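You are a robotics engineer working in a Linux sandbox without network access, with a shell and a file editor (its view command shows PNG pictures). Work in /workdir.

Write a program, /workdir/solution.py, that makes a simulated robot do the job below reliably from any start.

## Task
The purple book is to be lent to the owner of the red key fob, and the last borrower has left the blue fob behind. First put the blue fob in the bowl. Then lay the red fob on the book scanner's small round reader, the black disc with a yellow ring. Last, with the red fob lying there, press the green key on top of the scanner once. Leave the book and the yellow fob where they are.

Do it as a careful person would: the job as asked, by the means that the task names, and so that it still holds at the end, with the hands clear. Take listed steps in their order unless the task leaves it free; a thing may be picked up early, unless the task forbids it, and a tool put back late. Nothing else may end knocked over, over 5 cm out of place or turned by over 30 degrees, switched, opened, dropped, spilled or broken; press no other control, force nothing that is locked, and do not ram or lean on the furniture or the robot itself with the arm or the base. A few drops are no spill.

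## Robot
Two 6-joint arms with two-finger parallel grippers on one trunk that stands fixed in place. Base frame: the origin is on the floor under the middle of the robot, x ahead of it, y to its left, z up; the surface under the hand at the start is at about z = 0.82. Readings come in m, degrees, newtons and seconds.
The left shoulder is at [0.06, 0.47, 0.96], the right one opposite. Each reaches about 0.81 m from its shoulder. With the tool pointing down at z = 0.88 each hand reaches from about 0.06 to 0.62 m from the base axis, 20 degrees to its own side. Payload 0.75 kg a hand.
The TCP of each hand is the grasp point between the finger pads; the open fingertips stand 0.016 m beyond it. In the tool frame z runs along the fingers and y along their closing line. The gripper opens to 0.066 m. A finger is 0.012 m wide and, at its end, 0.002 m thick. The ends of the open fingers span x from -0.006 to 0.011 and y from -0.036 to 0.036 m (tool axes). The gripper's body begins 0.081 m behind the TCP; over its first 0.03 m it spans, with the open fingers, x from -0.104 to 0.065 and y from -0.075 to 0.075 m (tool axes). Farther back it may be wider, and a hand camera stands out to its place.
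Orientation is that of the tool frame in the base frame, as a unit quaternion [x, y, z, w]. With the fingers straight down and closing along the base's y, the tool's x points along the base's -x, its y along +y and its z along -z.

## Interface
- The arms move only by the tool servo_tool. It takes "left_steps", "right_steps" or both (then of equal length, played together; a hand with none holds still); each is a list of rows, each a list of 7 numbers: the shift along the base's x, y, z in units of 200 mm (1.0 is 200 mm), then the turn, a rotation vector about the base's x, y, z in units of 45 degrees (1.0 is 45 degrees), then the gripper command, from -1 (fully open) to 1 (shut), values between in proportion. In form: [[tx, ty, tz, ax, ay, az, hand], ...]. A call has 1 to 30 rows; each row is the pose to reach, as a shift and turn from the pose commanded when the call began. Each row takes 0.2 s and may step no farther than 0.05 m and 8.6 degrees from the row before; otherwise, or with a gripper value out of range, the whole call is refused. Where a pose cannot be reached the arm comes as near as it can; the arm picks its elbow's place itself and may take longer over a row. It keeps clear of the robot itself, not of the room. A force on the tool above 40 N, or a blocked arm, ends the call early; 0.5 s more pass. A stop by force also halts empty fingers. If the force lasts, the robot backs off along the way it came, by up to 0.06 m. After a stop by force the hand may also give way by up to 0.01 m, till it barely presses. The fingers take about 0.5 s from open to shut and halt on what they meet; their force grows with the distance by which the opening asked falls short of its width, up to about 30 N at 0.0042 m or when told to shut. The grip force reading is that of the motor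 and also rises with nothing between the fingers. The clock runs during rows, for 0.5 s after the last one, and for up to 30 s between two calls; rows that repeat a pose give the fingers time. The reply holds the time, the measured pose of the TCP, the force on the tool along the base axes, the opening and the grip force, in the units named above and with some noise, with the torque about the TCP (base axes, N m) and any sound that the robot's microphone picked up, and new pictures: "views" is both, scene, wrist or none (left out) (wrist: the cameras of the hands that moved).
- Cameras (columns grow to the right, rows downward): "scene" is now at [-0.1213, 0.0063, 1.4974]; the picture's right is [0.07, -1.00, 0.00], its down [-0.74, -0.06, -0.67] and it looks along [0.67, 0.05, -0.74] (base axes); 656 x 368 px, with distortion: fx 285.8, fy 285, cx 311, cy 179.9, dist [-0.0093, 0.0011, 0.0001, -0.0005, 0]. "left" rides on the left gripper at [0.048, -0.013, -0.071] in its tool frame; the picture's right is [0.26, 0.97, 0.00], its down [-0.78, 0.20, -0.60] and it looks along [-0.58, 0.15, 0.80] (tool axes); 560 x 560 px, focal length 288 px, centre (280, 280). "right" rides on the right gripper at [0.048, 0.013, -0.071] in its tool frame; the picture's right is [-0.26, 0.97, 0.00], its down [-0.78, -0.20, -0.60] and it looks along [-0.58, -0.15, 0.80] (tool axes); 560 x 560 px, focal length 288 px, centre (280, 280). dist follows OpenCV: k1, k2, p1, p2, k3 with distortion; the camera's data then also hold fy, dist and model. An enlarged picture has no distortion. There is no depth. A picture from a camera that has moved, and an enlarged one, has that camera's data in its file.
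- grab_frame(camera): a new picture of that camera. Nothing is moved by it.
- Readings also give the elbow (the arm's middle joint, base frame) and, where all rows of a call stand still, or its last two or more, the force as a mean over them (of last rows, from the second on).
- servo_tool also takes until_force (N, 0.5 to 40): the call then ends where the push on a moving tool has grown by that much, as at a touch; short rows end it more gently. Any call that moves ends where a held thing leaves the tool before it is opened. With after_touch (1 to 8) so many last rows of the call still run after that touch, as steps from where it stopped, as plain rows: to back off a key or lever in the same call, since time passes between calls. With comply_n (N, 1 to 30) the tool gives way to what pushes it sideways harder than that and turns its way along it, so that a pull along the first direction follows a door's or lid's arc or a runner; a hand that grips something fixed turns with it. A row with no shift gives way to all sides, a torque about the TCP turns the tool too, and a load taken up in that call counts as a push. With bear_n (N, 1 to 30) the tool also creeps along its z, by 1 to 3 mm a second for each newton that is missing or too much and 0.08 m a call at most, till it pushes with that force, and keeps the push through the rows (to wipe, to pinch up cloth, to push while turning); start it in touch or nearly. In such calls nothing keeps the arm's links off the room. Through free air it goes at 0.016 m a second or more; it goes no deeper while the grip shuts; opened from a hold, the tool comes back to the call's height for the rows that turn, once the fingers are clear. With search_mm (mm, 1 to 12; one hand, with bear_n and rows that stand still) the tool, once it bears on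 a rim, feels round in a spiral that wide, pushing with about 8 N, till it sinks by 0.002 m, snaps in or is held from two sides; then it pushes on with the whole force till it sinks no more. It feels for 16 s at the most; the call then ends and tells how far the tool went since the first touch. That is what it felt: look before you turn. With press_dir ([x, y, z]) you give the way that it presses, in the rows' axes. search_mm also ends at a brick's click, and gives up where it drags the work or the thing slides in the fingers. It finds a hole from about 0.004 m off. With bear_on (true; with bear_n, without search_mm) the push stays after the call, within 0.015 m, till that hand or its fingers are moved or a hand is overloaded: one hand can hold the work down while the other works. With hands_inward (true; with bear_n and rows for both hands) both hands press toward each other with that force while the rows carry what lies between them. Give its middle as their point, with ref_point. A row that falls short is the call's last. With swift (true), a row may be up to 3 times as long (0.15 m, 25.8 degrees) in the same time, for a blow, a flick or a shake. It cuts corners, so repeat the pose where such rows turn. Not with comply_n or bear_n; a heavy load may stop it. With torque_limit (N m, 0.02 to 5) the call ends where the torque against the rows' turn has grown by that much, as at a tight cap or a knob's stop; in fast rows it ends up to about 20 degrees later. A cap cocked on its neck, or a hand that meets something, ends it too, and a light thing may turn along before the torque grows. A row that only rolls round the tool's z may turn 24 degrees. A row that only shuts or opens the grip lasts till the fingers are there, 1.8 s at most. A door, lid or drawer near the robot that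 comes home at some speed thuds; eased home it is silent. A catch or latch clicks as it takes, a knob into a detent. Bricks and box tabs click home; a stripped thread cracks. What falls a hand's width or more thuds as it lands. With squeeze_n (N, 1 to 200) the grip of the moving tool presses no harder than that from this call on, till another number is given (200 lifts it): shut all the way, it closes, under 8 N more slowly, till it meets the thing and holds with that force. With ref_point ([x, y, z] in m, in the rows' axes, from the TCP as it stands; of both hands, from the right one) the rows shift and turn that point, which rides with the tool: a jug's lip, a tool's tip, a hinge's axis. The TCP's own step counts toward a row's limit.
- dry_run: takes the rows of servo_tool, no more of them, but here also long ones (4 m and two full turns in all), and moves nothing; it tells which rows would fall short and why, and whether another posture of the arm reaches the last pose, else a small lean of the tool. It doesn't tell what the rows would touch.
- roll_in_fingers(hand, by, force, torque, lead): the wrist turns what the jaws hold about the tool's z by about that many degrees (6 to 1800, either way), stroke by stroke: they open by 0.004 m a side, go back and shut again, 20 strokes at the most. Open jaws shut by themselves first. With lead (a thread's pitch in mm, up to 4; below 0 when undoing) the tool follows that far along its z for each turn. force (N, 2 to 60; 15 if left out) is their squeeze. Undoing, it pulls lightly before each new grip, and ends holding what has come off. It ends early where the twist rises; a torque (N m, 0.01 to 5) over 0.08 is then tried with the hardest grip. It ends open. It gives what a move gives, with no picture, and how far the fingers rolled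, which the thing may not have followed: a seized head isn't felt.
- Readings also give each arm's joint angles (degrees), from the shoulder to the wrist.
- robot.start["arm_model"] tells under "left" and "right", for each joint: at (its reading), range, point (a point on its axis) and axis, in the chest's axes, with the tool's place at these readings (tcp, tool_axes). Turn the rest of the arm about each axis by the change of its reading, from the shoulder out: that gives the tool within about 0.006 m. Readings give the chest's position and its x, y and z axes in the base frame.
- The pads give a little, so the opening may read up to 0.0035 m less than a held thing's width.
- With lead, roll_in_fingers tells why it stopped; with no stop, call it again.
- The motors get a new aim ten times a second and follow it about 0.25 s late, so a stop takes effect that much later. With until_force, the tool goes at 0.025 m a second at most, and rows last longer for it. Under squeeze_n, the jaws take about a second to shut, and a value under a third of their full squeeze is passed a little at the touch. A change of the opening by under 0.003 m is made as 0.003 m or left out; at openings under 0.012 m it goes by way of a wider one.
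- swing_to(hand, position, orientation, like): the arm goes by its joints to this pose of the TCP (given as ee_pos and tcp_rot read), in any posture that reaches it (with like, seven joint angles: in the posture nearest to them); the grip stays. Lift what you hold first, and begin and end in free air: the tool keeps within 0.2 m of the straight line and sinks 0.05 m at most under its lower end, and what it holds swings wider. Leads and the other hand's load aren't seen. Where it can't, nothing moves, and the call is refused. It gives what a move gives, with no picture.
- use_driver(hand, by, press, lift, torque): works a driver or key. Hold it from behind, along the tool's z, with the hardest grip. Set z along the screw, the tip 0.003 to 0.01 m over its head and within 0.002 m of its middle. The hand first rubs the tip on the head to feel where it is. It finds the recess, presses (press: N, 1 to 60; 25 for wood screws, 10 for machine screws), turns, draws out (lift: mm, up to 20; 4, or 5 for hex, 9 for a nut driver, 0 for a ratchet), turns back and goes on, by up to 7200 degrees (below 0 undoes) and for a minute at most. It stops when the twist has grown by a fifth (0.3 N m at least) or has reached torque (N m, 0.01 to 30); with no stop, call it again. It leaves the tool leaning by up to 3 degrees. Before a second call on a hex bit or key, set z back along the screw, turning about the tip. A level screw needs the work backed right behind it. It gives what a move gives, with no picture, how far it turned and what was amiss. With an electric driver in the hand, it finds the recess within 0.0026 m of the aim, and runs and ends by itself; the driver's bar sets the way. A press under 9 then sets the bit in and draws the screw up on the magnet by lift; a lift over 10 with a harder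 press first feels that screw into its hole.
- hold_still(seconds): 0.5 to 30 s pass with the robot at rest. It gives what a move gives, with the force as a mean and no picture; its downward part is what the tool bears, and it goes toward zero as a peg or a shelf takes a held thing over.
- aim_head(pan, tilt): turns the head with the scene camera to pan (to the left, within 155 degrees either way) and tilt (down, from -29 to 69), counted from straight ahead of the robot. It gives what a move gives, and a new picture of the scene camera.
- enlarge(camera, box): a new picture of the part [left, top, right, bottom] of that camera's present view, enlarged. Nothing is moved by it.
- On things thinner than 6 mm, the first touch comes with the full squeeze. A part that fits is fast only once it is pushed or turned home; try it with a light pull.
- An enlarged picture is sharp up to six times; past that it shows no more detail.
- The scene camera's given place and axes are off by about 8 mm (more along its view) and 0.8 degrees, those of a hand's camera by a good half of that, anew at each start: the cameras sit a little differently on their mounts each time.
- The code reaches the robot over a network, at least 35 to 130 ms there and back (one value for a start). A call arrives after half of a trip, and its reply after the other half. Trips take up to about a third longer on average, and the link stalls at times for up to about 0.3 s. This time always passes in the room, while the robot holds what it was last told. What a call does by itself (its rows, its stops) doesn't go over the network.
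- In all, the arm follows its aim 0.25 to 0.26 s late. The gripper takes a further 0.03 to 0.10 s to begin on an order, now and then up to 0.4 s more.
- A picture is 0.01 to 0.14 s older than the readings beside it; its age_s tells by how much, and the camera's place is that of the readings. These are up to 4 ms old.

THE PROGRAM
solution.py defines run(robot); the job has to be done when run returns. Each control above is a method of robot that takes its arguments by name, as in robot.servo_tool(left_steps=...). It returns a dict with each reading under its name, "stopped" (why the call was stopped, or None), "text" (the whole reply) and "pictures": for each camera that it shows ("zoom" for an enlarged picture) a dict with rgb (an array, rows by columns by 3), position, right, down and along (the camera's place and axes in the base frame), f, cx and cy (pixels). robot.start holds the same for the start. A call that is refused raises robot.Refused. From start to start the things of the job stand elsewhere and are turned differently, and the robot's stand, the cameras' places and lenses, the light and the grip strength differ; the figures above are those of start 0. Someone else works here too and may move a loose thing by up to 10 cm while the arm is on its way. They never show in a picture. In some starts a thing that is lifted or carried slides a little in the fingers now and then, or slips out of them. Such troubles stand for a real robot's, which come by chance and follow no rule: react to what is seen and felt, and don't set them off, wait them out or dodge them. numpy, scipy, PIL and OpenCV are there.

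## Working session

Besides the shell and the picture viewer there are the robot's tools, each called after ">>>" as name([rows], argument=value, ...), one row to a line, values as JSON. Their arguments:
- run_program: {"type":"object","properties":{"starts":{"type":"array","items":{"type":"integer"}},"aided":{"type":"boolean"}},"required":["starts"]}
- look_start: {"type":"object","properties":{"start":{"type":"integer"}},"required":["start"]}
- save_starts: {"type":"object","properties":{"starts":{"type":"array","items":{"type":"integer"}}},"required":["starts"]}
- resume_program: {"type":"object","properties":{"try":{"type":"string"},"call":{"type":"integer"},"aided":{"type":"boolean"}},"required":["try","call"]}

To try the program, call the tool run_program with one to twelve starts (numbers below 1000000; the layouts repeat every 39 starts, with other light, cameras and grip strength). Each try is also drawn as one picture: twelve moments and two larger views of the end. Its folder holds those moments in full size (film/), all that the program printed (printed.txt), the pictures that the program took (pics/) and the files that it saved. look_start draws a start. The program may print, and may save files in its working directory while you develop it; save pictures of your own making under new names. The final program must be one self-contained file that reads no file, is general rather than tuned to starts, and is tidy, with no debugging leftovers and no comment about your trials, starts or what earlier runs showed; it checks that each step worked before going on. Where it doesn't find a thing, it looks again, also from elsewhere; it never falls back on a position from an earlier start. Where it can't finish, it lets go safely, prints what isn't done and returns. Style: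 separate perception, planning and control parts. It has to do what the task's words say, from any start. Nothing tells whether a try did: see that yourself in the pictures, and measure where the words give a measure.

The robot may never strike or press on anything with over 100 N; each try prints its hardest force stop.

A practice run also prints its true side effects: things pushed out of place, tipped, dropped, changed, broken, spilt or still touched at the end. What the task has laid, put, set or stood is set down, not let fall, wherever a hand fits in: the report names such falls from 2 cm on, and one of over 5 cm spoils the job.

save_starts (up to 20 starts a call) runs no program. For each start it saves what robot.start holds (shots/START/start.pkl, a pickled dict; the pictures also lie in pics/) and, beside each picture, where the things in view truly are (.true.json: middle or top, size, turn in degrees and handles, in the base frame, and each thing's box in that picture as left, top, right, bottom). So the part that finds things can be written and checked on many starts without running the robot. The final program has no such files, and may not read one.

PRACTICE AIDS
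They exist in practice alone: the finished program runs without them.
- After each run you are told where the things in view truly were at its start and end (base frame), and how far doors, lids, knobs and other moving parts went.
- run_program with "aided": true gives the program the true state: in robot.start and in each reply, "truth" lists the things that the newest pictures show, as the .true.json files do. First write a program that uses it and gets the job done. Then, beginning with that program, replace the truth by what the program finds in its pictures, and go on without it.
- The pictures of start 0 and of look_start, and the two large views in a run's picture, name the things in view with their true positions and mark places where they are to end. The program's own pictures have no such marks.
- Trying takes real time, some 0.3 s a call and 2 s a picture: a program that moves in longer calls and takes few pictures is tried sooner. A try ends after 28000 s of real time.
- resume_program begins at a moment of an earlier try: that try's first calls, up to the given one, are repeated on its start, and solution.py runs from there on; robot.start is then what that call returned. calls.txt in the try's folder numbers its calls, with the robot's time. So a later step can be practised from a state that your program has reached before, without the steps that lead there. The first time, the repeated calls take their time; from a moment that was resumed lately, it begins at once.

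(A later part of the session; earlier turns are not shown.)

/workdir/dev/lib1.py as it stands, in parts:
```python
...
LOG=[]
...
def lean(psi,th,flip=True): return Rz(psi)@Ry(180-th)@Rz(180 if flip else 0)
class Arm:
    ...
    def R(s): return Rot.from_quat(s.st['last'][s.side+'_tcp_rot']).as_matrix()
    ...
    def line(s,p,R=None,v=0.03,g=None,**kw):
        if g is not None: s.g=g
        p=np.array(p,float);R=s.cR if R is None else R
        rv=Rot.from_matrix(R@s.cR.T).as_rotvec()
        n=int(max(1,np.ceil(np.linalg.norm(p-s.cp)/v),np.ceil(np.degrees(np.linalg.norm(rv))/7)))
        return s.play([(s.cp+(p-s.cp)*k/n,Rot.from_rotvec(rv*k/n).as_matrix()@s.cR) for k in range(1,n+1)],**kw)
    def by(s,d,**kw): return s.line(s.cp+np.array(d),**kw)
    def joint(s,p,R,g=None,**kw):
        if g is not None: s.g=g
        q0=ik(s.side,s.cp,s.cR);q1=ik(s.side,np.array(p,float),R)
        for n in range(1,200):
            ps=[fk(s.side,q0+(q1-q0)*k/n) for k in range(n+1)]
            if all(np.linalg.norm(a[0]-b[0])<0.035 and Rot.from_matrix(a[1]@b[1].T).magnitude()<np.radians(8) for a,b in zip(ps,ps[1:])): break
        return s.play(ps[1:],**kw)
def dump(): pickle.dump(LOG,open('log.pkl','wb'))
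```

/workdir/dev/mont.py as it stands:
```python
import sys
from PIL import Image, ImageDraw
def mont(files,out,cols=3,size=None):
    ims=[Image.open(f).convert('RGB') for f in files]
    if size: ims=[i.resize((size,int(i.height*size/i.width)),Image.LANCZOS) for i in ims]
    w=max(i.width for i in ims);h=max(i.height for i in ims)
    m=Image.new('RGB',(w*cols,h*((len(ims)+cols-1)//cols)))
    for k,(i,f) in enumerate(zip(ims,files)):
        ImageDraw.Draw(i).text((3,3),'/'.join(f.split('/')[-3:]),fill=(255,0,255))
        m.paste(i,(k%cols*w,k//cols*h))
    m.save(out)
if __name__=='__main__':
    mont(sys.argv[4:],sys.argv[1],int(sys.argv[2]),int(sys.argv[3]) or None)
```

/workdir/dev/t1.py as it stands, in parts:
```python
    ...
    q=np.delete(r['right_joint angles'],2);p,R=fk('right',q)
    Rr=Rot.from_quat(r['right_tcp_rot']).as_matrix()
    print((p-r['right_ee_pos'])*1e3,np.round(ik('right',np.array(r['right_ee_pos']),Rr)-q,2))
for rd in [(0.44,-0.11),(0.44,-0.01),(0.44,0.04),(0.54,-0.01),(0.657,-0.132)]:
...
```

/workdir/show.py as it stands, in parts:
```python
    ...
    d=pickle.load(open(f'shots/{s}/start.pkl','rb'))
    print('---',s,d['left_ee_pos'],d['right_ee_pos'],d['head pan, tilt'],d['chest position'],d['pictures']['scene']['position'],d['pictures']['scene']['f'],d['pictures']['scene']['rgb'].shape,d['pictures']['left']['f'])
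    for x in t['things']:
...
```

```bash
cd /workdir; cat dev/lib1.py > solution.py; cat >> solution.py <<'E'
def run(robot):
    np.set_printoptions(suppress=True,precision=4,linewidth=200)
    st={'last':robot.start}
    L=Arm(robot,'left',st);R=Arm(robot,'right',st)
    L.line([0.3,0.42,1.16])
    # side views of the gripper
    M=np.array([[0,-1,0],[-np.sin(np.radians(48)),0,-np.cos(np.radians(48))],[np.cos(np.radians(48)),0,-np.sin(np.radians(48))]])
    R.joint([0.27,-0.1,1.05],lean(-90,0,False)@np.eye(3) if False else lean(90,0,False),tag='side')
    robot.aim_head(pan=-12,tilt=42)
    LOG.append(robot.enlarge(camera='scene',box=[230,80,430,280]))
    R.joint([0.27,-0.15,1.05],lean(0,0,True),tag='back')
    LOG.append(robot.enlarge(camera='scene',box=[230,80,470,280]))
    robot.aim_head(pan=-5,tilt=48)
    B=lean(0,27)
    def tip(x,y,z,Rm): return np.array([x,y,z])-0.016*Rm[:,2]
    R.joint(tip(0.44,-0.11,1.0,B),B,tag='hover',views='both')
    R.line(tip(0.44,-0.11,0.95,B),tag='down',views='wrist')
    R.line(tip(0.44,-0.11,0.90,B),tag='down',views='wrist')
    R.line(tip(0.44,-0.11,0.875,B),tag='down',views='both')
    R.by([0,0,0],hold=10,tag='hold')
    for d in ([0.003,0,0],[-0.003,0,0],[0,0.003,0],[0,-0.003,0],[0,0,0.004],[0,0,-0.004]):
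        for k in range(4): R.by(d,tag='step',views='wrist' if k==3 else None)
    R.line(tip(0.44,-0.11,0.95,B),tag='up',views='wrist')
    B=lean(30,27)
    R.joint(tip(0.44,-0.11,0.95,B),B,tag='turn',views='wrist')
    B=lean(-39,27)
    R.joint(tip(0.304,-0.169,0.95,B),B,tag='red',views='wrist')
    R.line(tip(0.304,-0.169,0.88,B),tag='down',views='both')
    R.line(tip(0.304,-0.169,1.0,B),tag='up')
    B=lean(10,27)
    R.joint(tip(0.465,-0.243,1.0,B),B,tag='bowl',views='both')
    R.joint(tip(0.35,-0.4,1.1,B),B,tag='away')
    B=lean(-20,35)
    L.joint(tip(0.533,0.06,1.05,B),B,tag='key',views='both')
    L.line(tip(0.533,0.06,0.99,B),tag='key',views='both')
    L.by([0,0,0],g=1,hold=3,tag='key',views='both')
    dump()
E
```

```text
(no output)
```

>>> run_program(starts=[0], aided=true)

```text
start 0: the program ran to its end; ended at 58 s after 47 calls; force stops 0; side effects: none; picture: runs/004_start0/film.png
truly, at the start (base frame, m): library fob middle [0.44, -0.11, 0.839], turned -90.0 degrees; cereal bowl middle [0.465, -0.243, 0.854], turned 149.0 degrees; library fob middle [0.304, -0.169, 0.824], turned -39.0 degrees; book scanner fob reader top [0.44, -0.11, 0.835], turned -90.0 degrees; book scanner lend key middle [0.533, 0.06, 0.936], slid to -0.0 (shut 0.0, open 0.004); book scanner return key middle [0.533, 0.0, 0.936], slid to -0.0 (shut 0.0, open 0.004); book middle [0.498, 0.185, 0.851], turned 90.0 degrees; library fob middle [0.33, -0.39, 0.824], turned -50.0 degrees
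truly, at the end (base frame, m): library fob middle [0.44, -0.11, 0.839], turned -90.0 degrees; cereal bowl middle [0.465, -0.243, 0.854], turned 149.0 degrees; library fob middle [0.304, -0.169, 0.824], turned -39.0 degrees; book scanner fob reader top [0.44, -0.11, 0.835], turned -90.0 degrees; book scanner lend key middle [0.533, 0.06, 0.936], slid to -0.0 (shut 0.0, open 0.004); book scanner return key middle [0.533, 0.0, 0.936], slid to -0.0 (shut 0.0, open 0.004); book middle [0.498, 0.185, 0.851], turned 90.0 degrees; library fob middle [0.33, -0.39, 0.824], turned -50.0 degrees
truly, parts that move: book scanner lend key slides from 0 (shut) to 4 (open) mm: -0 at the start, -0 to -0 on the way, -0 at the end; book scanner return key slides from 0 (shut) to 4 (open) mm: -0 at the start, -0 to -0 on the way, -0 at the end
] dq [-0.   1.6 -0.8  0.9  2.  -1. ] F [3.0, 5.4, -4.6] w 0.0659 0.0  []
28 step r 32.2 p [0.4283, -0.1155, 0.8806] e [ -4.4  -5.5 -16.7] dq [-0.   1.9 -0.5  0.9  1.9 -0.9] F [-0.8, -0.8, -7.0] w 0.0659 0.1  []
29 step r 32.9 p [0.4278, -0.1164, 0.8813] e [ -4.9  -6.4 -20. ] dq [-0.   2.2 -0.3  0.8  2.  -0.9] F [-1.9, -2.5, -8.4] w 0.0659 0.0  []
30 step r 33.7 p [0.4273, -0.1173, 0.8845] e [ -5.4  -7.3 -20.8] dq [-0.   2.2 -0.1  0.7  1.9 -1. ] F [-1.1, -1.3, -9.5] w 0.0659 0.1  []
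31 step r 34.4 p [0.4277, -0.1164, 0.8849] e [ -5.   -6.4 -16.4] dq [-0.   1.8 -0.4  0.9  2.4 -1.2] F [3.2, 6.1, -4.2] w 0.0659 0.1  []
32 step r 35.2 p [0.4285, -0.1149, 0.8855] e [ -4.2  -4.9 -11.8] dq [-0.   1.5 -0.7  1.1  2.3 -1.3] F [7.3, 10.4, -1.5] w 0.0659 0.0  []
33 step r 35.9 p [0.4295, -0.1137, 0.8854] e [-3.2 -3.7 -7.9] dq [-0.   1.2 -0.9  1.1  2.4 -1.3] F [8.7, 12.0, 0.3] w 0.0659 0.0  []
34 step r 36.7 p [0.4297, -0.1136, 0.8846] e [-3.  -3.6 -4.7] dq [-0.   0.9 -0.9  1.2  2.3 -1.2] F [7.3, 9.6, 1.4] w 0.0659 0.1  []
35 up r 37.8 p [0.4298, -0.1148, 0.942] e [ -2.9  -4.8 -22.3] dq [-0.1  2.5 -0.2  0.4  1.9 -0.7] F [0.0, -0.9, -8.1] w 0.0659 0.1  []
36 turn r 39.2 p [0.4319, -0.1148, 0.9493] e [ -1.8  -1.2 -15. ] dq [ 0.5  2.2 -1.2 -1.1  2.6  1. ] F [12.7, 15.3, 0.5] w 0.0659 0.2  []
37 red r 41.8 p [0.2987, -0.1663, 0.9569] e [ 0.3 -1.9 -7.4] dq [-0.7  1.7 -1.   1.2  1.4 -1.6] F [8.9, 16.5, -1.8] w 0.0659 0.1  []
38 down r 42.9 p [0.2964, -0.1678, 0.9006] e [-2.  -3.4  6.3] dq [-0.4 -0.8 -0.4  1.2  1.5 -1.2] F [1.7, 3.6, 6.3] w 0.0659 0.1  []
39 up r 44.5 p [0.2981, -0.1684, 1.0018] e [ -0.3  -4.  -12.5] dq [-0.5  1.7  0.1  0.6  1.1 -0.7] F [-0.2, -0.5, -9.9] w 0.0659 0.0  []
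40 bowl r 46.5 p [0.4559, -0.2449, 1.0055] e [-1.9 -0.6 -8.8] dq [ 0.5  1.9 -1.5 -0.6  3.2  0.5] F [14.6, 11.2, 2.8] w 0.0659 0.1  []
41 away r 48.6 p [0.3465, -0.4024, 1.1165] e [ 3.7 -1.1  2.2] dq [ 0.2  1.7 -2.1 -0.9  1.9  0.2] F [11.1, 4.7, 7.6] w 0.0659 0.0  []
42 key l 52.8 p [0.4971, 0.2071, 1.1109] e [-3.4  5.1  0.9] dq [-0.4  1.  -2.2  0.5  3.8 -0.4] F [-16.2, 12.3, -11.3] w 0.0659 0.0  []
43 key l 55.0 p [0.522, 0.0684, 1.0615] e [-2.4  5.3 -1.6] dq [ 0.   1.2 -2.5 -0.4  4.  -0.2] F [-18.2, 19.8, -9.6] w 0.0659 0.0  []
44 key l 56.1 p [0.5236, 0.0664, 0.987] e [ -0.8   3.3 -16.1] dq [ 0.   2.2 -1.8 -0.2  3.3 -0.4] F [17.9, -18.0, 5.1] w 0.0659 0.0  []
45 key l 57.9 p [0.5237, 0.0663, 0.9867] e [ -0.7   3.2 -16.4] dq [ 0.   2.2 -1.7 -0.3  3.1 -0.4] F [7.7, -7.1, -1.5] w 0.0 21.6  []
```

```bash
cd /workdir; head -27 runs/004_start0/printed.txt | cut -c1-170; ls runs/004_start0/pics | grep png | tr '\n' ' '; python3 dev/mont.py pics/a.png 2 0 runs/004_start0/pics/*zoom.png
```

```text
1  l 3.0 p [0.3042, 0.4205, 1.1632] e [4.2 0.5 3.2] dq [-0.8  1.2 -1.7  0.6  0.9 -0.7] F [11.9, -3.2, 9.3] w 0.0659 0.1  []
2 side r 6.0 p [0.2692, -0.1028, 1.0563] e [-0.8 -2.8  6.3] dq [-0.5 -0.3 -0.8  1.   1.4  0.1] F [2.4, 2.8, 8.2] w 0.0659 0.0  []
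4 back r 10.2 p [0.2695, -0.1488, 1.0432] e [-0.5  1.2 -6.8] dq [ 0.1  2.3 -1.7  0.1  2.5  0.4] F [10.1, 15.9, 6.0] w 0.0659 0.2  []
6 hover r 13.1 p [0.4271, -0.1124, 1.0126] e [-5.6 -2.4 -1.7] dq [ 0.2  0.7 -1.3  0.8  3.  -0.5] F [-11.9, -14.9, -5.7] w 0.0659 0.0  []
7 down r 14.1 p [0.4288, -0.1109, 0.9682] e [-3.9 -0.9  3.9] dq [ 0.2  0.  -1.1  0.8  2.4 -0.8] F [2.1, 3.5, 7.1] w 0.0659 0.0  []
8 down r 15.1 p [0.429, -0.1116, 0.9185] e [-3.7 -1.6  4.2] dq [ 0.2 -0.2 -0.9  1.   2.4 -1. ] F [2.3, 4.0, 6.8] w 0.0659 0.0  []
9 down r 15.8 p [0.4293, -0.112, 0.8933] e [-3.4 -2.   4. ] dq [ 0.2 -0.2 -0.8  1.1  2.2 -1. ] F [2.6, 3.6, 6.1] w 0.0659 0.1  []
10 hold r 18.6 p [0.4291, -0.1121, 0.8919] e [-3.6 -2.1  2.6] dq [ 0.1 -0.1 -0.6  1.1  2.  -0.9] F [0.2, 1.7, 6.0] w 0.0659 0.1  []
11 step r 19.4 p [0.4311, -0.1145, 0.8906] e [-4.6 -4.5  1.3] dq [ 0.1 -0.4 -0.   0.9  2.  -0.8] F [-7.7, -8.9, 1.7] w 0.0659 0.0  []
12 step r 20.1 p [0.4335, -0.1146, 0.8894] e [-5.2 -4.6  0.1] dq [ 0.2 -0.3  0.1  0.8  1.9 -0.9] F [-12.8, -14.4, -1.0] w 0.0659 0.0  []
13 step r 20.9 p [0.4362, -0.1147, 0.8886] e [-5.5 -4.7 -0.7] dq [ 0.2 -0.2  0.2  0.8  1.9 -0.8] F [-13.5, -14.1, 0.3] w 0.0659 0.1  []
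14 step r 21.6 p [0.4395, -0.1142, 0.8888] e [-5.2 -4.2 -0.5] dq [ 0.1 -0.2  0.1  0.7  1.9 -0.9] F [-12.5, -14.3, -0.8] w 0.0659 0.1  []
15 step r 22.4 p [0.4396, -0.114, 0.8888] e [-2.1 -4.  -0.5] dq [-0.1  0.2 -0.5  1.   2.  -1.2] F [-4.6, -7.2, 0.3] w 0.0659 0.1  []
16 step r 23.1 p [0.4377, -0.1125, 0.8885] e [-1.  -2.5 -0.8] dq [-0.1  0.5 -1.1  1.   2.1 -1.3] F [5.2, 6.1, 2.5] w 0.0659 0.0  []
17 step r 23.9 p [0.4342, -0.1135, 0.8849] e [-1.5 -3.5 -4.4] dq [-0.2  0.8 -0.9  1.2  2.2 -1.3] F [7.9, 7.6, 1.4] w 0.0659 0.0  []
18 step r 24.6 p [0.4309, -0.1143, 0.8821] e [-1.8 -4.3 -7.2] dq [-0.2  1.2 -1.   1.2  2.2 -1.3] F [8.3, 10.9, -0.2] w 0.0659 0.2  []
19 step r 25.4 p [0.429, -0.1135, 0.8816] e [-3.7 -6.5 -7.7] dq [-0.2  0.7 -0.2  1.1  2.  -1.2] F [-4.9, -8.5, -3.0] w 0.0659 0.0  []
20 step r 26.1 p [0.4292, -0.1115, 0.8842] e [-3.5 -7.5 -5.1] dq [-0.3  0.3  0.   1.   1.9 -1.3] F [-8.7, -11.8, -3.1] w 0.0659 0.0  []
21 step r 26.9 p [0.4292, -0.108, 0.8875] e [-3.5 -7.  -1.8] dq [-0.2 -0.1  0.1  1.   1.9 -1.2] F [-10.1, -13.9, -0.8] w 0.0659 0.1  []
22 step r 27.6 p [0.4295, -0.1053, 0.8895] e [-3.2 -7.3  0.2] dq [-0.2 -0.4  0.2  0.9  1.8 -1.3] F [-11.6, -15.3, -0.1] w 0.0659 0.1  []
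23 step r 28.4 p [0.4296, -0.1052, 0.8895] e [-3.1 -4.2  0.2] dq [-0.   0.  -0.6  1.   2.2 -1.2] F [-1.8, -2.0, 2.5] w 0.0659 0.0  []
24 step r 29.1 p [0.4294, -0.106, 0.8875] e [-3.3 -2.  -1.8] dq [ 0.1  0.5 -0.9  1.   2.3 -1.2] F [5.0, 8.2, 3.0] w 0.0659 0.0  []
25 step r 29.9 p [0.4298, -0.109, 0.8854] e [-2.9 -2.  -3.9] dq [ 0.   0.9 -1.2  1.1  2.5 -1.1] F [6.8, 10.4, 2.6] w 0.0659 0.1  []
26 step r 30.6 p [0.4289, -0.1125, 0.8809] e [-3.8 -2.5 -8.4] dq [ 0.2  1.4 -1.1  1.2  2.4 -1.1] F [9.3, 11.8, 0.9] w 0.0659 0.1  []
27 step r 31.4 p [0.4294, -0.1134, 0.8809] e [ -3.3  -3.4 -12.4] dq [-0.   1.6 -0.8  0.9  2.  -1. ] F [3.0, 5.4, -4.6] w 0.0659 0.0  []
28 step r 32.2 p [0.4283, -0.1155, 0.8806] e [ -4.4  -5.5 -16.7] dq [-0.   1.9 -0.5  0.9  1.9 -0.9] F [-0.8, -0.8, -7.0] w 0.0659 0.1  []
29 step r 32.9 p [0.4278, -0.1164, 0.8813] e [ -4.9  -6.4 -20. ] dq [-0.   2.2 -0.3  0.8  2.  -0.9] F [-1.9, -2.5, -8.4] w 0.0659 0.0  []
000_left.png 000_right.png 000_scene.png 004_scene.png 005_zoom.png 007_zoom.png 008_scene.png 009_right.png 009_scene.png 010_right.png 011_right.png 012_right.png 012_scene.png 018_right.png 022_right.png 027_right.png 031_right.png 036_right.png 040_right.png 042_right.png 043_right.png 044_right.png 046_right.png 046_scene.png 048_right.png 048_scene.png 052_left.png 052_scene.png 053_left.png 053_scene.png 054_left.png 054_scene.png 
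```

View /workdir/pics/a.png

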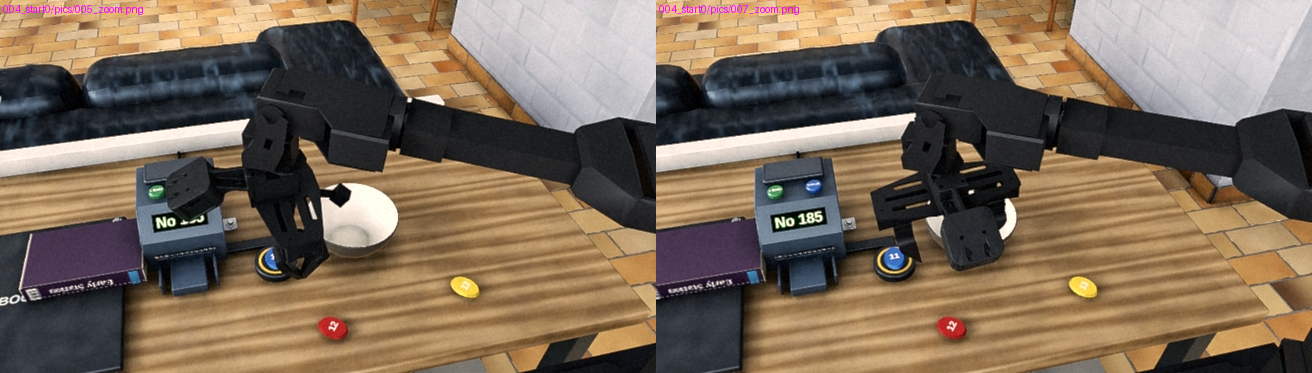

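```bash
cd /workdir; P=runs/004_start0/pics; python3 dev/mont.py pics/a.png 3 500 $P/009_right.png $P/011_right.png $P/012_right.png $P/043_right.png $P/044_right.png $P/046_right.png $P/048_right.png $P/053_left.png $P/054_left.png
```

```text
(no output)
```

View /workdir/pics/a.png

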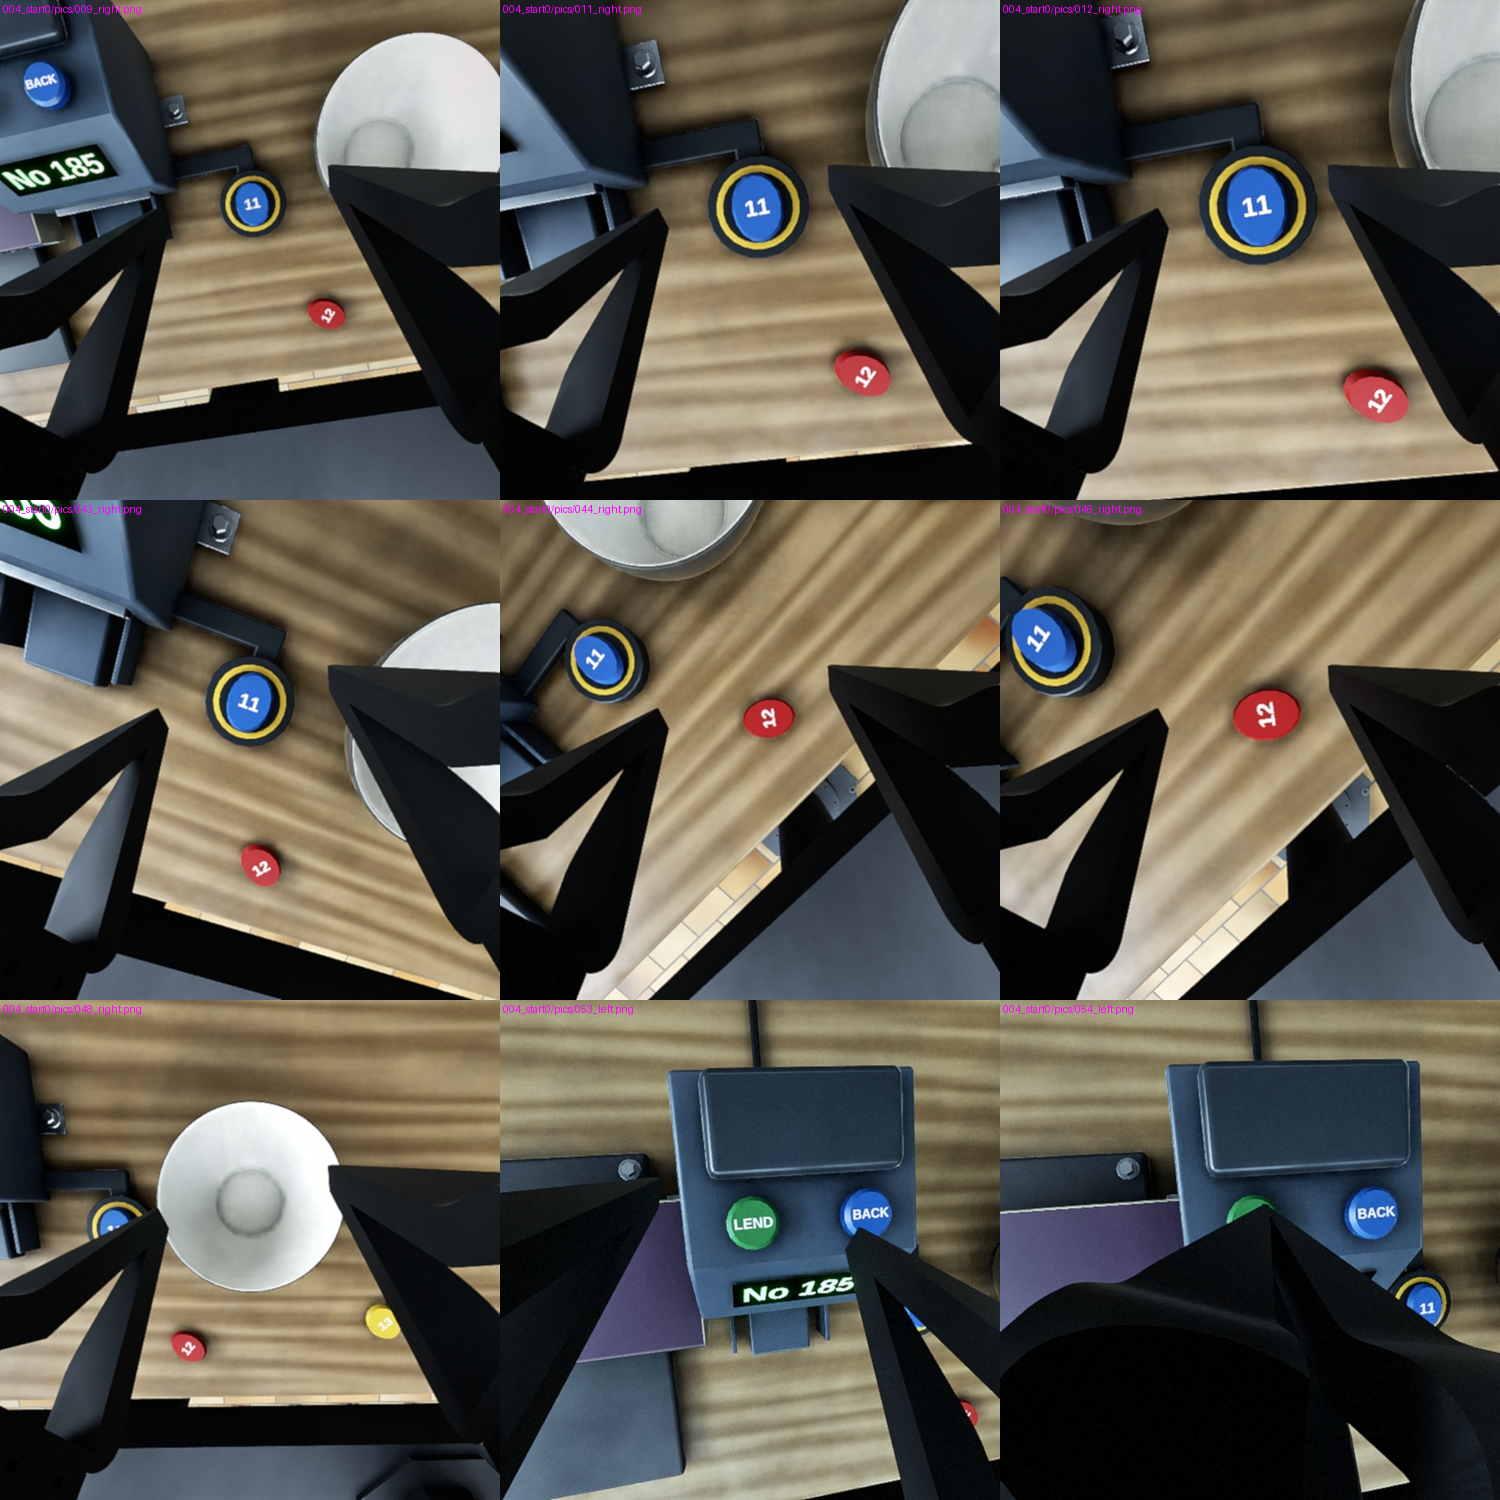

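```bash
cd /workdir; cat > dev/col.py <<'E'
import json,pickle,numpy as np,cv2
from PIL import Image
rows={k:[] for k in ('blue','red','yellow','lend','bowl')}
for s in range(26):
  for cam in ('right','left'):
    im=np.array(Image.open(f'shots/{s}/pics/000_{cam}.png').convert('RGB'))
    t=json.load(open(f'shots/{s}/pics/000_{cam}.true.json'))['things']
    for x in t:
        if 'box' not in x: continue
        n=x['name']
        if n=='library fob': k='blue' if x['centre'][2]>0.83 else ('yellow' if x['yaw']==-50 and x['centre'][1]<-0.2 else 'red')
        elif 'lend' in n: k='lend'
        elif 'bowl' in n: k='bowl'
        else: continue
        l,tp,r,b=x['box'];cx,cy=(l+r)//2,(tp+b)//2;h={'blue':30,'bowl':65}.get(k,22)
        if min(cx,cy)<h or max(cx,cy)>560-h: continue
        rows[k].append(cv2.resize(im[cy-h:cy+h,cx-h:cx+h],(72,72),interpolation=cv2.INTER_CUBIC))
out=[]
for k,v in rows.items():
    v=v[:44]+[np.zeros((72,72,3),np.uint8)]*(44-len(v[:44]))
    out+= [np.hstack(v[:22]),np.hstack(v[22:])]
Image.fromarray(np.vstack(out)).save('pics/a.png')
E
python3 dev/col.py
```

```text
(no output)
```

View /workdir/pics/a.png

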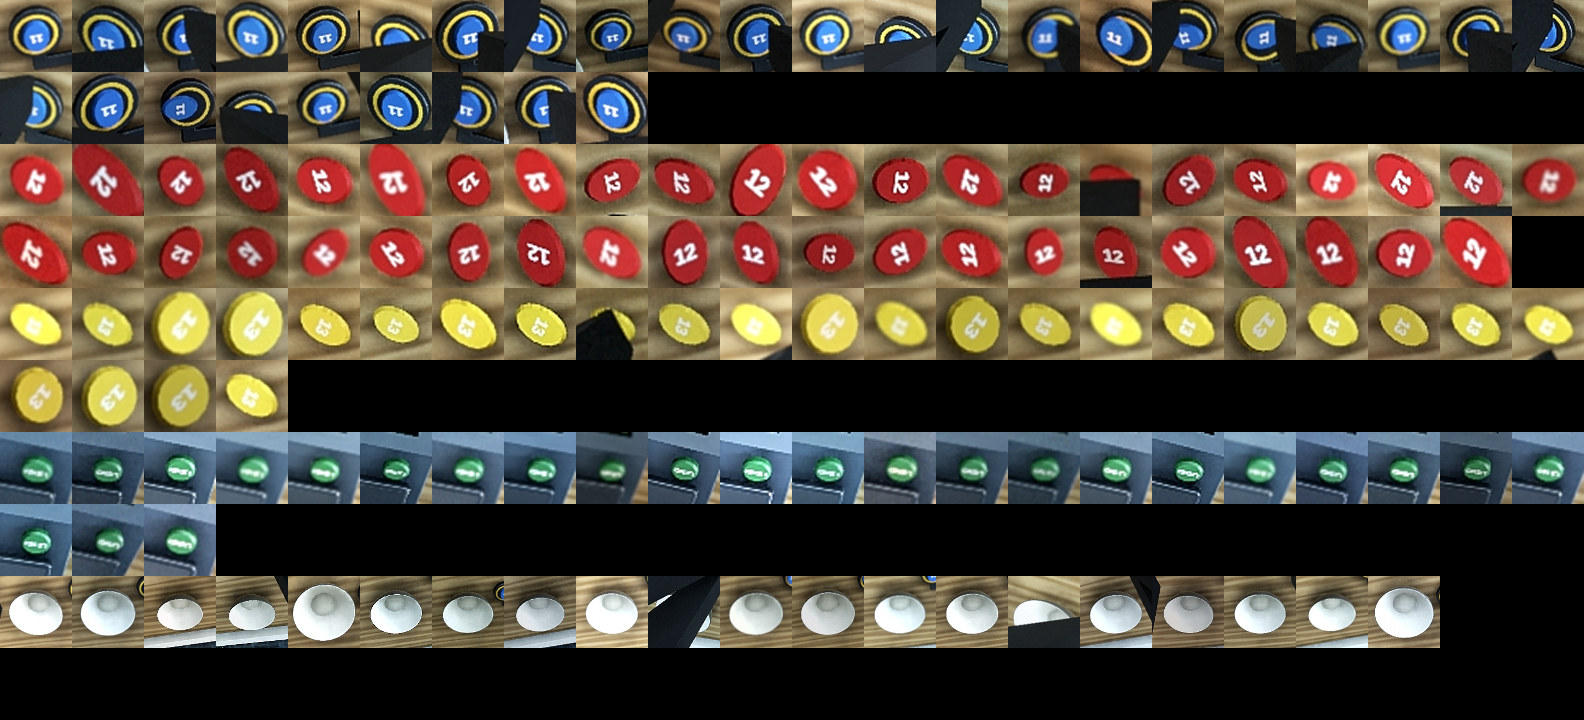

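```bash
cd /workdir; cat > dev/per0.py <<'E'
import numpy as np, cv2, json, pickle
from scipy.optimize import least_squares
from scipy.ndimage import map_coordinates
from scipy.spatial.transform import Rotation as Rot
np.set_printoptions(suppress=True,precision=4,linewidth=180)
class Cam:
    def __init__(s,pic):
        s.rgb=pic['rgb'].astype(np.float32);s.pos=np.array(pic['position'],float)
        u,_,vt=np.linalg.svd(np.c_[pic['right'],pic['down'],pic['along']]);s.ax=u@vt
        s.f=pic['f'];s.c=np.array([pic['cx'],pic['cy']])-0.5
    def project(s,P):
        d=(np.asarray(P)-s.pos)@s.ax
        return s.c+s.f*d[...,:2]/d[...,2:]
    def ray(s,px):
        px=np.asarray(px,float);d=(px-s.c)/s.f
        return np.concatenate([d,np.ones(d.shape[:-1]+(1,))],-1)@s.ax.T
    def level(s,px,z):
        r=s.ray(px);return s.pos+r*((z-s.pos[2])/r[...,2:])
def signal(rgb,c):
    R,G,B=rgb[...,0],rgb[...,1],rgb[...,2]
    return {'red':R-G-0.35*(G-B),'blue':B-R,'green':G-0.5*(R+B),'yellow':0.5*(R+G)-B,'white':B}[c]
T=np.linspace(0,2*np.pi,72,endpoint=False)
def outline(cam,top,a,b,h,yaw):
    u=np.array([np.cos(yaw),np.sin(yaw),0]);v=np.array([-u[1],u[0],0])
    P=top+np.outer(a*np.cos(T),u)+np.outer(b*np.sin(T),v)
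    n=np.outer(b*np.cos(T),u)+np.outer(a*np.sin(T),v)
    P[:,2]-=h*(np.sum(n*(cam.pos-P),1)>0)
    tan=np.cross([0,0,1],n)
    px=cam.project(P);t=cam.project(P+tan*0.01)-px;t/=np.linalg.norm(t,axis=1)[:,None]
    nn=np.c_[t[:,1],-t[:,0]];nn*=np.sign(np.sum(nn*(px-px.mean(0))))
    return px,nn
def edges(sig,px,nn,reach):
    s=np.arange(-reach,reach+0.01,0.25)
    pts=px[:,None]+s[None,:,None]*nn[:,None]
    prof=map_coordinates(sig,[pts[...,1],pts[...,0]],order=1,cval=np.nan)
    g=prof[:,:-8]-prof[:,8:];ok=np.isfinite(g).all(1);g=np.nan_to_num(g)
    pk=g.max(1);k=g.argmax(1);sc=s[4:-4]
    w=np.clip(g-0.6*pk[:,None],0,None)*(abs(sc[None]-sc[k][:,None])<3)+1e-9
    off=(w*sc).sum(1)/w.sum(1)
    ok&=pk>0.35*np.percentile(pk,75)
    return px+off[:,None]*nn,ok
E
cat > dev/t2.py <<'E'
from per0 import *
import sys
log=pickle.load(open(sys.argv[1]+'/log.pkl','rb'))
OB={'ring':('yellow',[0.44,-0.11,0.835],0.026,0.026,0,0),'blue':('blue',[0.44,-0.11,0.844],0.023,0.017,0.009,0),'red':('red',[0.304,-0.169,0.829],0.023,0.017,0.009,np.radians(51)),
'lend':('green',[0.533,0.06,0.94],0.012,0.012,0.008,0),'back':('blue',[0.533,0.0,0.94],0.012,0.012,0.008,0),'bowl':('white',[0.465,-0.243,0.888],0.072,0.072,0,0)}
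for i,r in enumerate(log):
    for side in ('left','right'):
        if side not in r['pictures']: continue
        cam=Cam(r['pictures'][side]);p0,a0=cam.pos.copy(),cam.ax.copy()
        im=r['pictures'][side]['rgb'].copy()
        for k,(c,top,a,b,h,yaw) in OB.items():
            px,nn=outline(cam,np.array(top),a,b,h,yaw)
            for p in px:
                if 0<p[0]<560 and 0<p[1]<560: cv2.circle(im,tuple(int(x) for x in p),1,(255,0,255),-1)
        cv2.imwrite(f'../pics/o{i:02d}.png',im[...,::-1]);print(i,side,r['cmd'][-1])
E
cd dev; python3 t2.py ../runs/004_start0 | tr '\n' ';'; cd ..; python3 dev/mont.py pics/a.png 3 450 pics/o05.png pics/o08.png pics/o35.png pics/o36.png pics/o39.png pics/o43.png
```

```text
5 right hover;6 right down;7 right down;8 right down;13 right step;17 right step;21 right step;25 right step;29 right step;33 right step;34 right up;35 right turn;36 right red;37 right down;39 right bowl;42 left key;43 left key;44 left key;
```

View /workdir/pics/a.png

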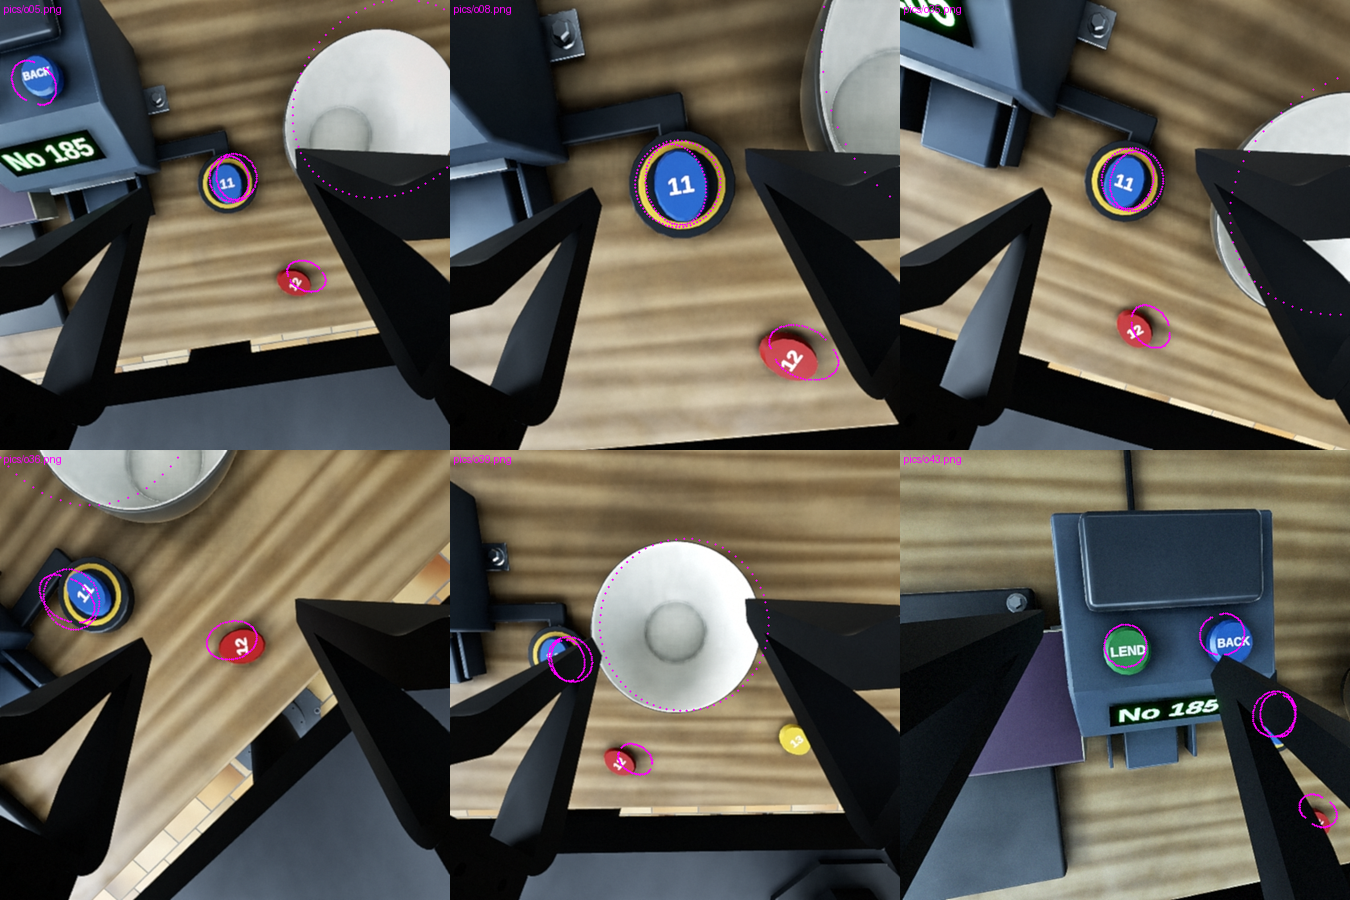

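```bash
cd /workdir/dev; cat >> per0.py <<'E'
def mask(rgb,c):
    rgb=cv2.GaussianBlur(rgb,(0,0),1.0)
    R,G,B=rgb[...,0],rgb[...,1],rgb[...,2]
    if c=='red': m=(R>70)&(G<0.52*R)&(G-B<0.15*R)
    if c=='blue': m=(B>80)&(R<0.5*B)&(G<0.78*B)
    if c=='green': m=(G>50)&(R<0.7*G)&(B<0.85*G)
    if c=='yellow': m=(G>90)&(B<0.55*G)&(G>0.72*R)
    if c=='white':
        mx=rgb.max(2);mn=rgb.min(2);m=(mn>110)&(mx-mn<0.17*mx)
    return m.astype(np.uint8)
def blobs(rgb,c):
    cs,_=cv2.findContours(mask(rgb,c),cv2.RETR_EXTERNAL,cv2.CHAIN_APPROX_NONE)
    out=[]
    for k in cs:
        h=cv2.convexHull(k);m=cv2.moments(h)
        if m['m00']>60: out.append((np.array([m['m10'],m['m01']])/m['m00'],m['m00'],h[:,0]))
    return out
E
cat > t3.py <<'E'
from per0 import *
import sys,copy
log=pickle.load(open(sys.argv[1]+'/log.pkl','rb'))
OB={'ring':['yellow',[0.44,-0.11,0.835],0.026,0.026,0,0],'blue':['blue',[0.44,-0.11,0.844],0.022,0.016,0.009,0],'red':['red',[0.304,-0.169,0.829],0.022,0.016,0.009,np.radians(51)],
'lend':['green',[0.533,0.06,0.94],0.012,0.012,0.008,0],'back':['blue',[0.533,0.0,0.94],0.012,0.012,0.008,0],'bowl':['white',[0.465,-0.243,0.888],0.070,0.070,0,0],'yel':['yellow',[0.33,-0.39,0.829],0.022,0.016,0.009,np.radians(40)]}
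USE={5:'ring blue red back bowl',6:'ring blue red',7:'ring blue red',8:'ring blue red',13:'ring blue red',17:'ring blue red',21:'ring blue red',25:'ring blue red',29:'ring blue red',34:'ring blue red',35:'ring blue red',36:'ring blue red',39:'bowl red yel',43:'lend back',44:'back ring'}
del USE[43],USE[44]
V=[]
for i,names in USE.items():
    pic=log[i]['pictures'].get('right') or log[i]['pictures']['left'];cam=Cam(pic)
    obs={}
    for n in names.split():
        c,top,a,b,h,yaw=OB[n];top=np.array(top);pp=cam.project(top)
        if n=='ring': pp=cam.project(OB['blue'][1]);bl=blobs(cam.rgb,'blue')
        else: bl=blobs(cam.rgb,c)
        b0=min(bl,key=lambda x:np.linalg.norm(x[0]-pp)-np.sqrt(x[1]))
        off=b0[0]-pp
        sig=cv2.GaussianBlur(signal(cam.rgb,c),(0,0),0.8)
        x=np.r_[cam.level(cam.project(top)+off,top[2]),a,b,yaw]
        for reach in (12,8,4,4):
            px,nn=outline(cam,np.r_[x[:2],top[2]],x[3],x[4],h,x[5]);e,ok=edges(sig,px,nn,reach)
            f=lambda x:np.sum((outline(cam,np.r_[x[:2],top[2]],x[3],x[4],h,x[5])[0]-e)*nn,1)[ok]
            x=least_squares(lambda y:np.r_[f(y),(y[5]-yaw)*5],x,loss='cauchy',f_scale=0.7,x_scale=[1e-3]*5+[.1]).x
        res=np.sum((outline(cam,np.r_[x[:2],top[2]],x[3],x[4],h,x[5])[0]-e)*nn,1);ok&=abs(res)<1.5
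        obs[n]=(e,nn,ok)
    V.append((i,cam,obs))
def posed(cam,x):
    c=copy.copy(cam);c.pos=cam.pos+x[:3];c.ax=Rot.from_rotvec(x[3:]).as_matrix()@cam.ax;return c
def res(X,split=False):
    d=X[:6];out=[]
    dims={'ring':(d[0],d[0]),'blue':(d[1],d[2]),'red':(d[1],d[2]),'yel':(d[1],d[2]),'back':(d[3],d[3]),'lend':(d[3],d[3]),'bowl':(d[4],d[4])}
    for k,(i,cam,obs) in enumerate(V):
        c=posed(cam,X[6+6*k:12+6*k])
        for n,(e,nn,ok) in obs.items():
            _,top,_,_,h,yaw=OB[n]
            if n in('red','blue','yel'): h=d[5]
            px,n2=outline(c,np.array(top),*dims[n],h,yaw)
            r=np.sum((px-e)*n2,1)[ok];out.append(r)
            if split: print(i,n,ok.sum(),round(r.mean(),2),round(r.std(),2),end='; ')
    return np.concatenate(out)
X=np.r_[0.026,0.022,0.016,0.012,0.07,0.009,np.zeros(6*len(V))]
X=least_squares(res,X,loss='soft_l1',x_scale=1e-3,max_nfev=40).x;res(X,True);print();print(X[:6]*1e3)
for k,(i,cam,obs) in enumerate(V):
    x=X[6+6*k:12+6*k];Rt=Rot.from_quat(log[i]['right_tcp_rot']).as_matrix()
    tip=np.array(log[i]['right_ee_pos'])+0.016*Rt[:,2]
    print(i,log[i]['cmd'][-1],'dpos',np.round(x[:3]*1e3,1),'rot base',np.round(np.degrees(x[3:]),1),'tool',np.round(np.degrees(Rt.T@x[3:]),1),'dtip',np.round((x[:3]+np.cross(x[3:],tip-cam.pos))*1e3,1))
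E
python3 t3.py ../runs/004_start0
```

```text
5 ring 72 -1.2 0.41; 5 blue 72 -0.93 0.69; 5 red 72 2.36 3.43; 5 back 72 -0.03 0.91; 5 bowl 12 24.04 10.75; 6 ring 72 0.03 0.23; 6 blue 72 -0.16 0.77; 6 red 68 2.24 3.03; 7 ring 72 0.1 0.27; 7 blue 72 -0.33 0.92; 7 red 65 1.77 3.33; 8 ring 72 0.09 0.29; 8 blue 72 -0.3 1.0; 8 red 64 1.74 3.66; 13 ring 72 -0.02 0.55; 13 blue 72 -0.14 1.13; 13 red 67 1.97 3.59; 17 ring 72 0.04 0.37; 17 blue 72 -0.22 1.08; 17 red 64 1.76 3.61; 21 ring 72 0.11 0.36; 21 blue 72 -0.33 1.04; 21 red 66 2.01 3.49; 25 ring 72 0.06 0.36; 25 blue 72 -0.25 1.1; 25 red 64 1.87 3.63; 29 ring 72 0.07 0.3; 29 blue 72 -0.26 1.04; 29 red 64 1.56 3.64; 34 ring 72 0.07 0.28; 34 blue 72 -0.27 0.86; 34 red 65 1.87 3.17; 35 ring 72 0.03 0.41; 35 blue 72 -0.28 0.91; 35 red 65 1.95 3.08; 36 ring 25 -54.82 26.37; 36 blue 59 0.28 1.21; 36 red 72 0.62 2.52; 39 bowl 19 -1.98 4.76; 39 red 65 3.09 4.79; 39 yel 63 -1.1 3.73; 
[27.5196 21.7409 20.8944  9.8957 95.6575  1.951 ]
5 hover dpos [-5.5 22.9  9.7] rot base [-6.6 -2.1  1.6] tool [-5.3  2.2 -4.2] dtip [-2.2 11.3  8.3]
6 down dpos [ 9.6 11.   2.3] rot base [-3.6  0.9  3.6] tool [-1.7 -0.8 -4.8] dtip [7.3 4.5 1.7]
7 down dpos [4.7 8.7 4.1] rot base [-2.8  0.5  3.9] tool [-0.8 -0.4 -4.8] dtip [3.  3.6 3.6]
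8 down dpos [2.  8.4 5.6] rot base [-2.4  0.2  4.3] tool [-0.3 -0.1 -4.9] dtip [0.9 3.9 5.2]
13 step dpos [-1.2 10.   3.3] rot base [-3.  -0.5  4.5] tool [-0.7  0.6 -5.4] dtip [-1.2  4.5  2.8]
17 step dpos [0.3 9.3 4.7] rot base [-2.4 -0.3  4.4] tool [-0.3  0.4 -5. ] dtip [0.1 4.7 4.3]
21 step dpos [3.3 2.9 3.2] rot base [-0.2  0.8  4.5] tool [ 1.7 -0.7 -4.1] dtip [1.2 2.1 3.3]
25 step dpos [1.4 6.9 4.2] rot base [-1.5  0.2  4.6] tool [ 0.6  0.  -4.8] dtip [0.4 3.7 4. ]
29 step dpos [0.7 9.9 3.4] rot base [-2.9 -0.2  4.3] tool [-0.8  0.5 -5.1] dtip [0.5 4.3 3. ]
34 up dpos [ 6.  10.4 -0.7] rot base [-3.5  0.5  3.8] tool [-1.6 -0.3 -4.9] dtip [ 4.7  3.8 -1. ]
35 turn dpos [ 6.   6.  -2.8] rot base [-3.2  0.9  3.4] tool [-0.8 -2.2 -4.2] dtip [ 4.3 -0.2 -2.8]
36 red dpos [22.8 54.8 25.7] rot base [-12.7   2.8   4.1] tool [-8.7  6.1 -8.6] dtip [17.3 32.9 23.7]
39 bowl dpos [ 45.2  29.8 -55.5] rot base [-8.  13.2  4.9] tool [ -3.  -14.2  -7.3] dtip [ 21.7  15.1 -54.4]
```

```bash
cd /workdir; python3 -c "
from PIL import Image
P='runs/004_start0/pics/'
a=Image.open(P+'012_right.png').crop((210,150,370,310)).resize((640,640),Image.BICUBIC)
b=Image.open(P+'046_right.png').crop((240,180,360,300)).resize((640,640),Image.BICUBIC)
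m=Image.new('RGB',(1280,640));m.paste(a,(0,0));m.paste(b,(640,0));m.save('pics/a.png')"; cd dev; sed -i "s/5:'ring blue red back bowl'/5:'ring blue red back'/; s/36:'ring blue red'/36:'blue red'/; s/,39:'bowl red yel'//" t3.py; python3 t3.py ../runs/004_start0
```

```text
5 ring 72 -1.36 0.52; 5 blue 72 -1.02 0.68; 5 red 72 2.53 2.22; 5 back 72 0.06 0.97; 6 ring 72 -0.01 0.28; 6 blue 72 -0.14 0.75; 6 red 68 2.15 3.0; 7 ring 72 0.08 0.31; 7 blue 72 -0.28 0.88; 7 red 65 1.69 3.3; 8 ring 72 0.06 0.31; 8 blue 72 -0.24 0.95; 8 red 64 1.68 3.64; 13 ring 72 -0.06 0.6; 13 blue 72 -0.08 1.09; 13 red 67 1.96 3.57; 17 ring 72 0.01 0.39; 17 blue 72 -0.15 1.02; 17 red 64 1.74 3.59; 21 ring 72 0.08 0.4; 21 blue 72 -0.26 0.99; 21 red 66 1.98 3.45; 25 ring 72 0.03 0.38; 25 blue 72 -0.18 1.04; 25 red 64 1.85 3.6; 29 ring 72 0.04 0.32; 29 blue 72 -0.19 0.98; 29 red 64 1.52 3.62; 34 ring 72 0.04 0.33; 34 blue 72 -0.24 0.85; 34 red 65 1.8 3.13; 35 ring 72 -0.0 0.47; 35 blue 72 -0.25 0.9; 35 red 65 1.89 3.05; 36 blue 59 -0.25 1.12; 36 red 72 0.68 2.45; 
[  27.1959   21.4737   20.7128   10.1538 2488.8168    2.7944]
5 hover dpos [-1.3  8.6  8.7] rot base [-3.4 -1.3  3.3] tool [-1.7  1.4 -4.4] dtip [0.3 2.3 7.9]
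6 down dpos [11.7 11.8 -0.2] rot base [-3.8  1.5  3.6] tool [-1.8 -1.4 -5. ] dtip [ 8.4  4.9 -0.8]
7 down dpos [6.  9.4 2.1] rot base [-3.  1.  4.] tool [-0.9 -0.9 -4.9] dtip [3.5 4.  1.6]
8 down dpos [2.9 9.2 3.9] rot base [-2.7  0.5  4.3] tool [-0.5 -0.4 -5. ] dtip [1.2 4.3 3.5]
13 step dpos [-0.5 10.8  1.7] rot base [-3.2 -0.1  4.6] tool [-0.9  0.2 -5.5] dtip [-1.1  4.8  1.1]
17 step dpos [ 1.  10.1  3.2] rot base [-2.7  0.1  4.4] tool [-0.5  0.1 -5.1] dtip [0.2 5.  2.8]
21 step dpos [4.1 3.6 1.6] rot base [-0.5  1.1  4.5] tool [ 1.5 -1.  -4.3] dtip [1.4 2.3 1.6]
25 step dpos [2.1 7.6 2.7] rot base [-1.8  0.5  4.6] tool [ 0.3 -0.3 -5. ] dtip [0.5 4.  2.5]
29 step dpos [ 1.4 10.6  1.9] rot base [-3.2  0.1  4.3] tool [-1.1  0.1 -5.2] dtip [0.7 4.6 1.5]
34 up dpos [ 7.6 11.1 -2.9] rot base [-3.7  1.   3.8] tool [-1.7 -0.8 -5. ] dtip [ 5.3  4.2 -3.2]
35 turn dpos [ 7.6  6.7 -5.1] rot base [-3.4  1.4  3.5] tool [-0.6 -2.8 -4.2] dtip [ 4.9  0.1 -5.1]
36 red dpos [22.2 38.1 26.1] rot base [-8.8  2.7  4.7] tool [-5.6  3.7 -7.8] dtip [16.9 23.1 24.7]
```

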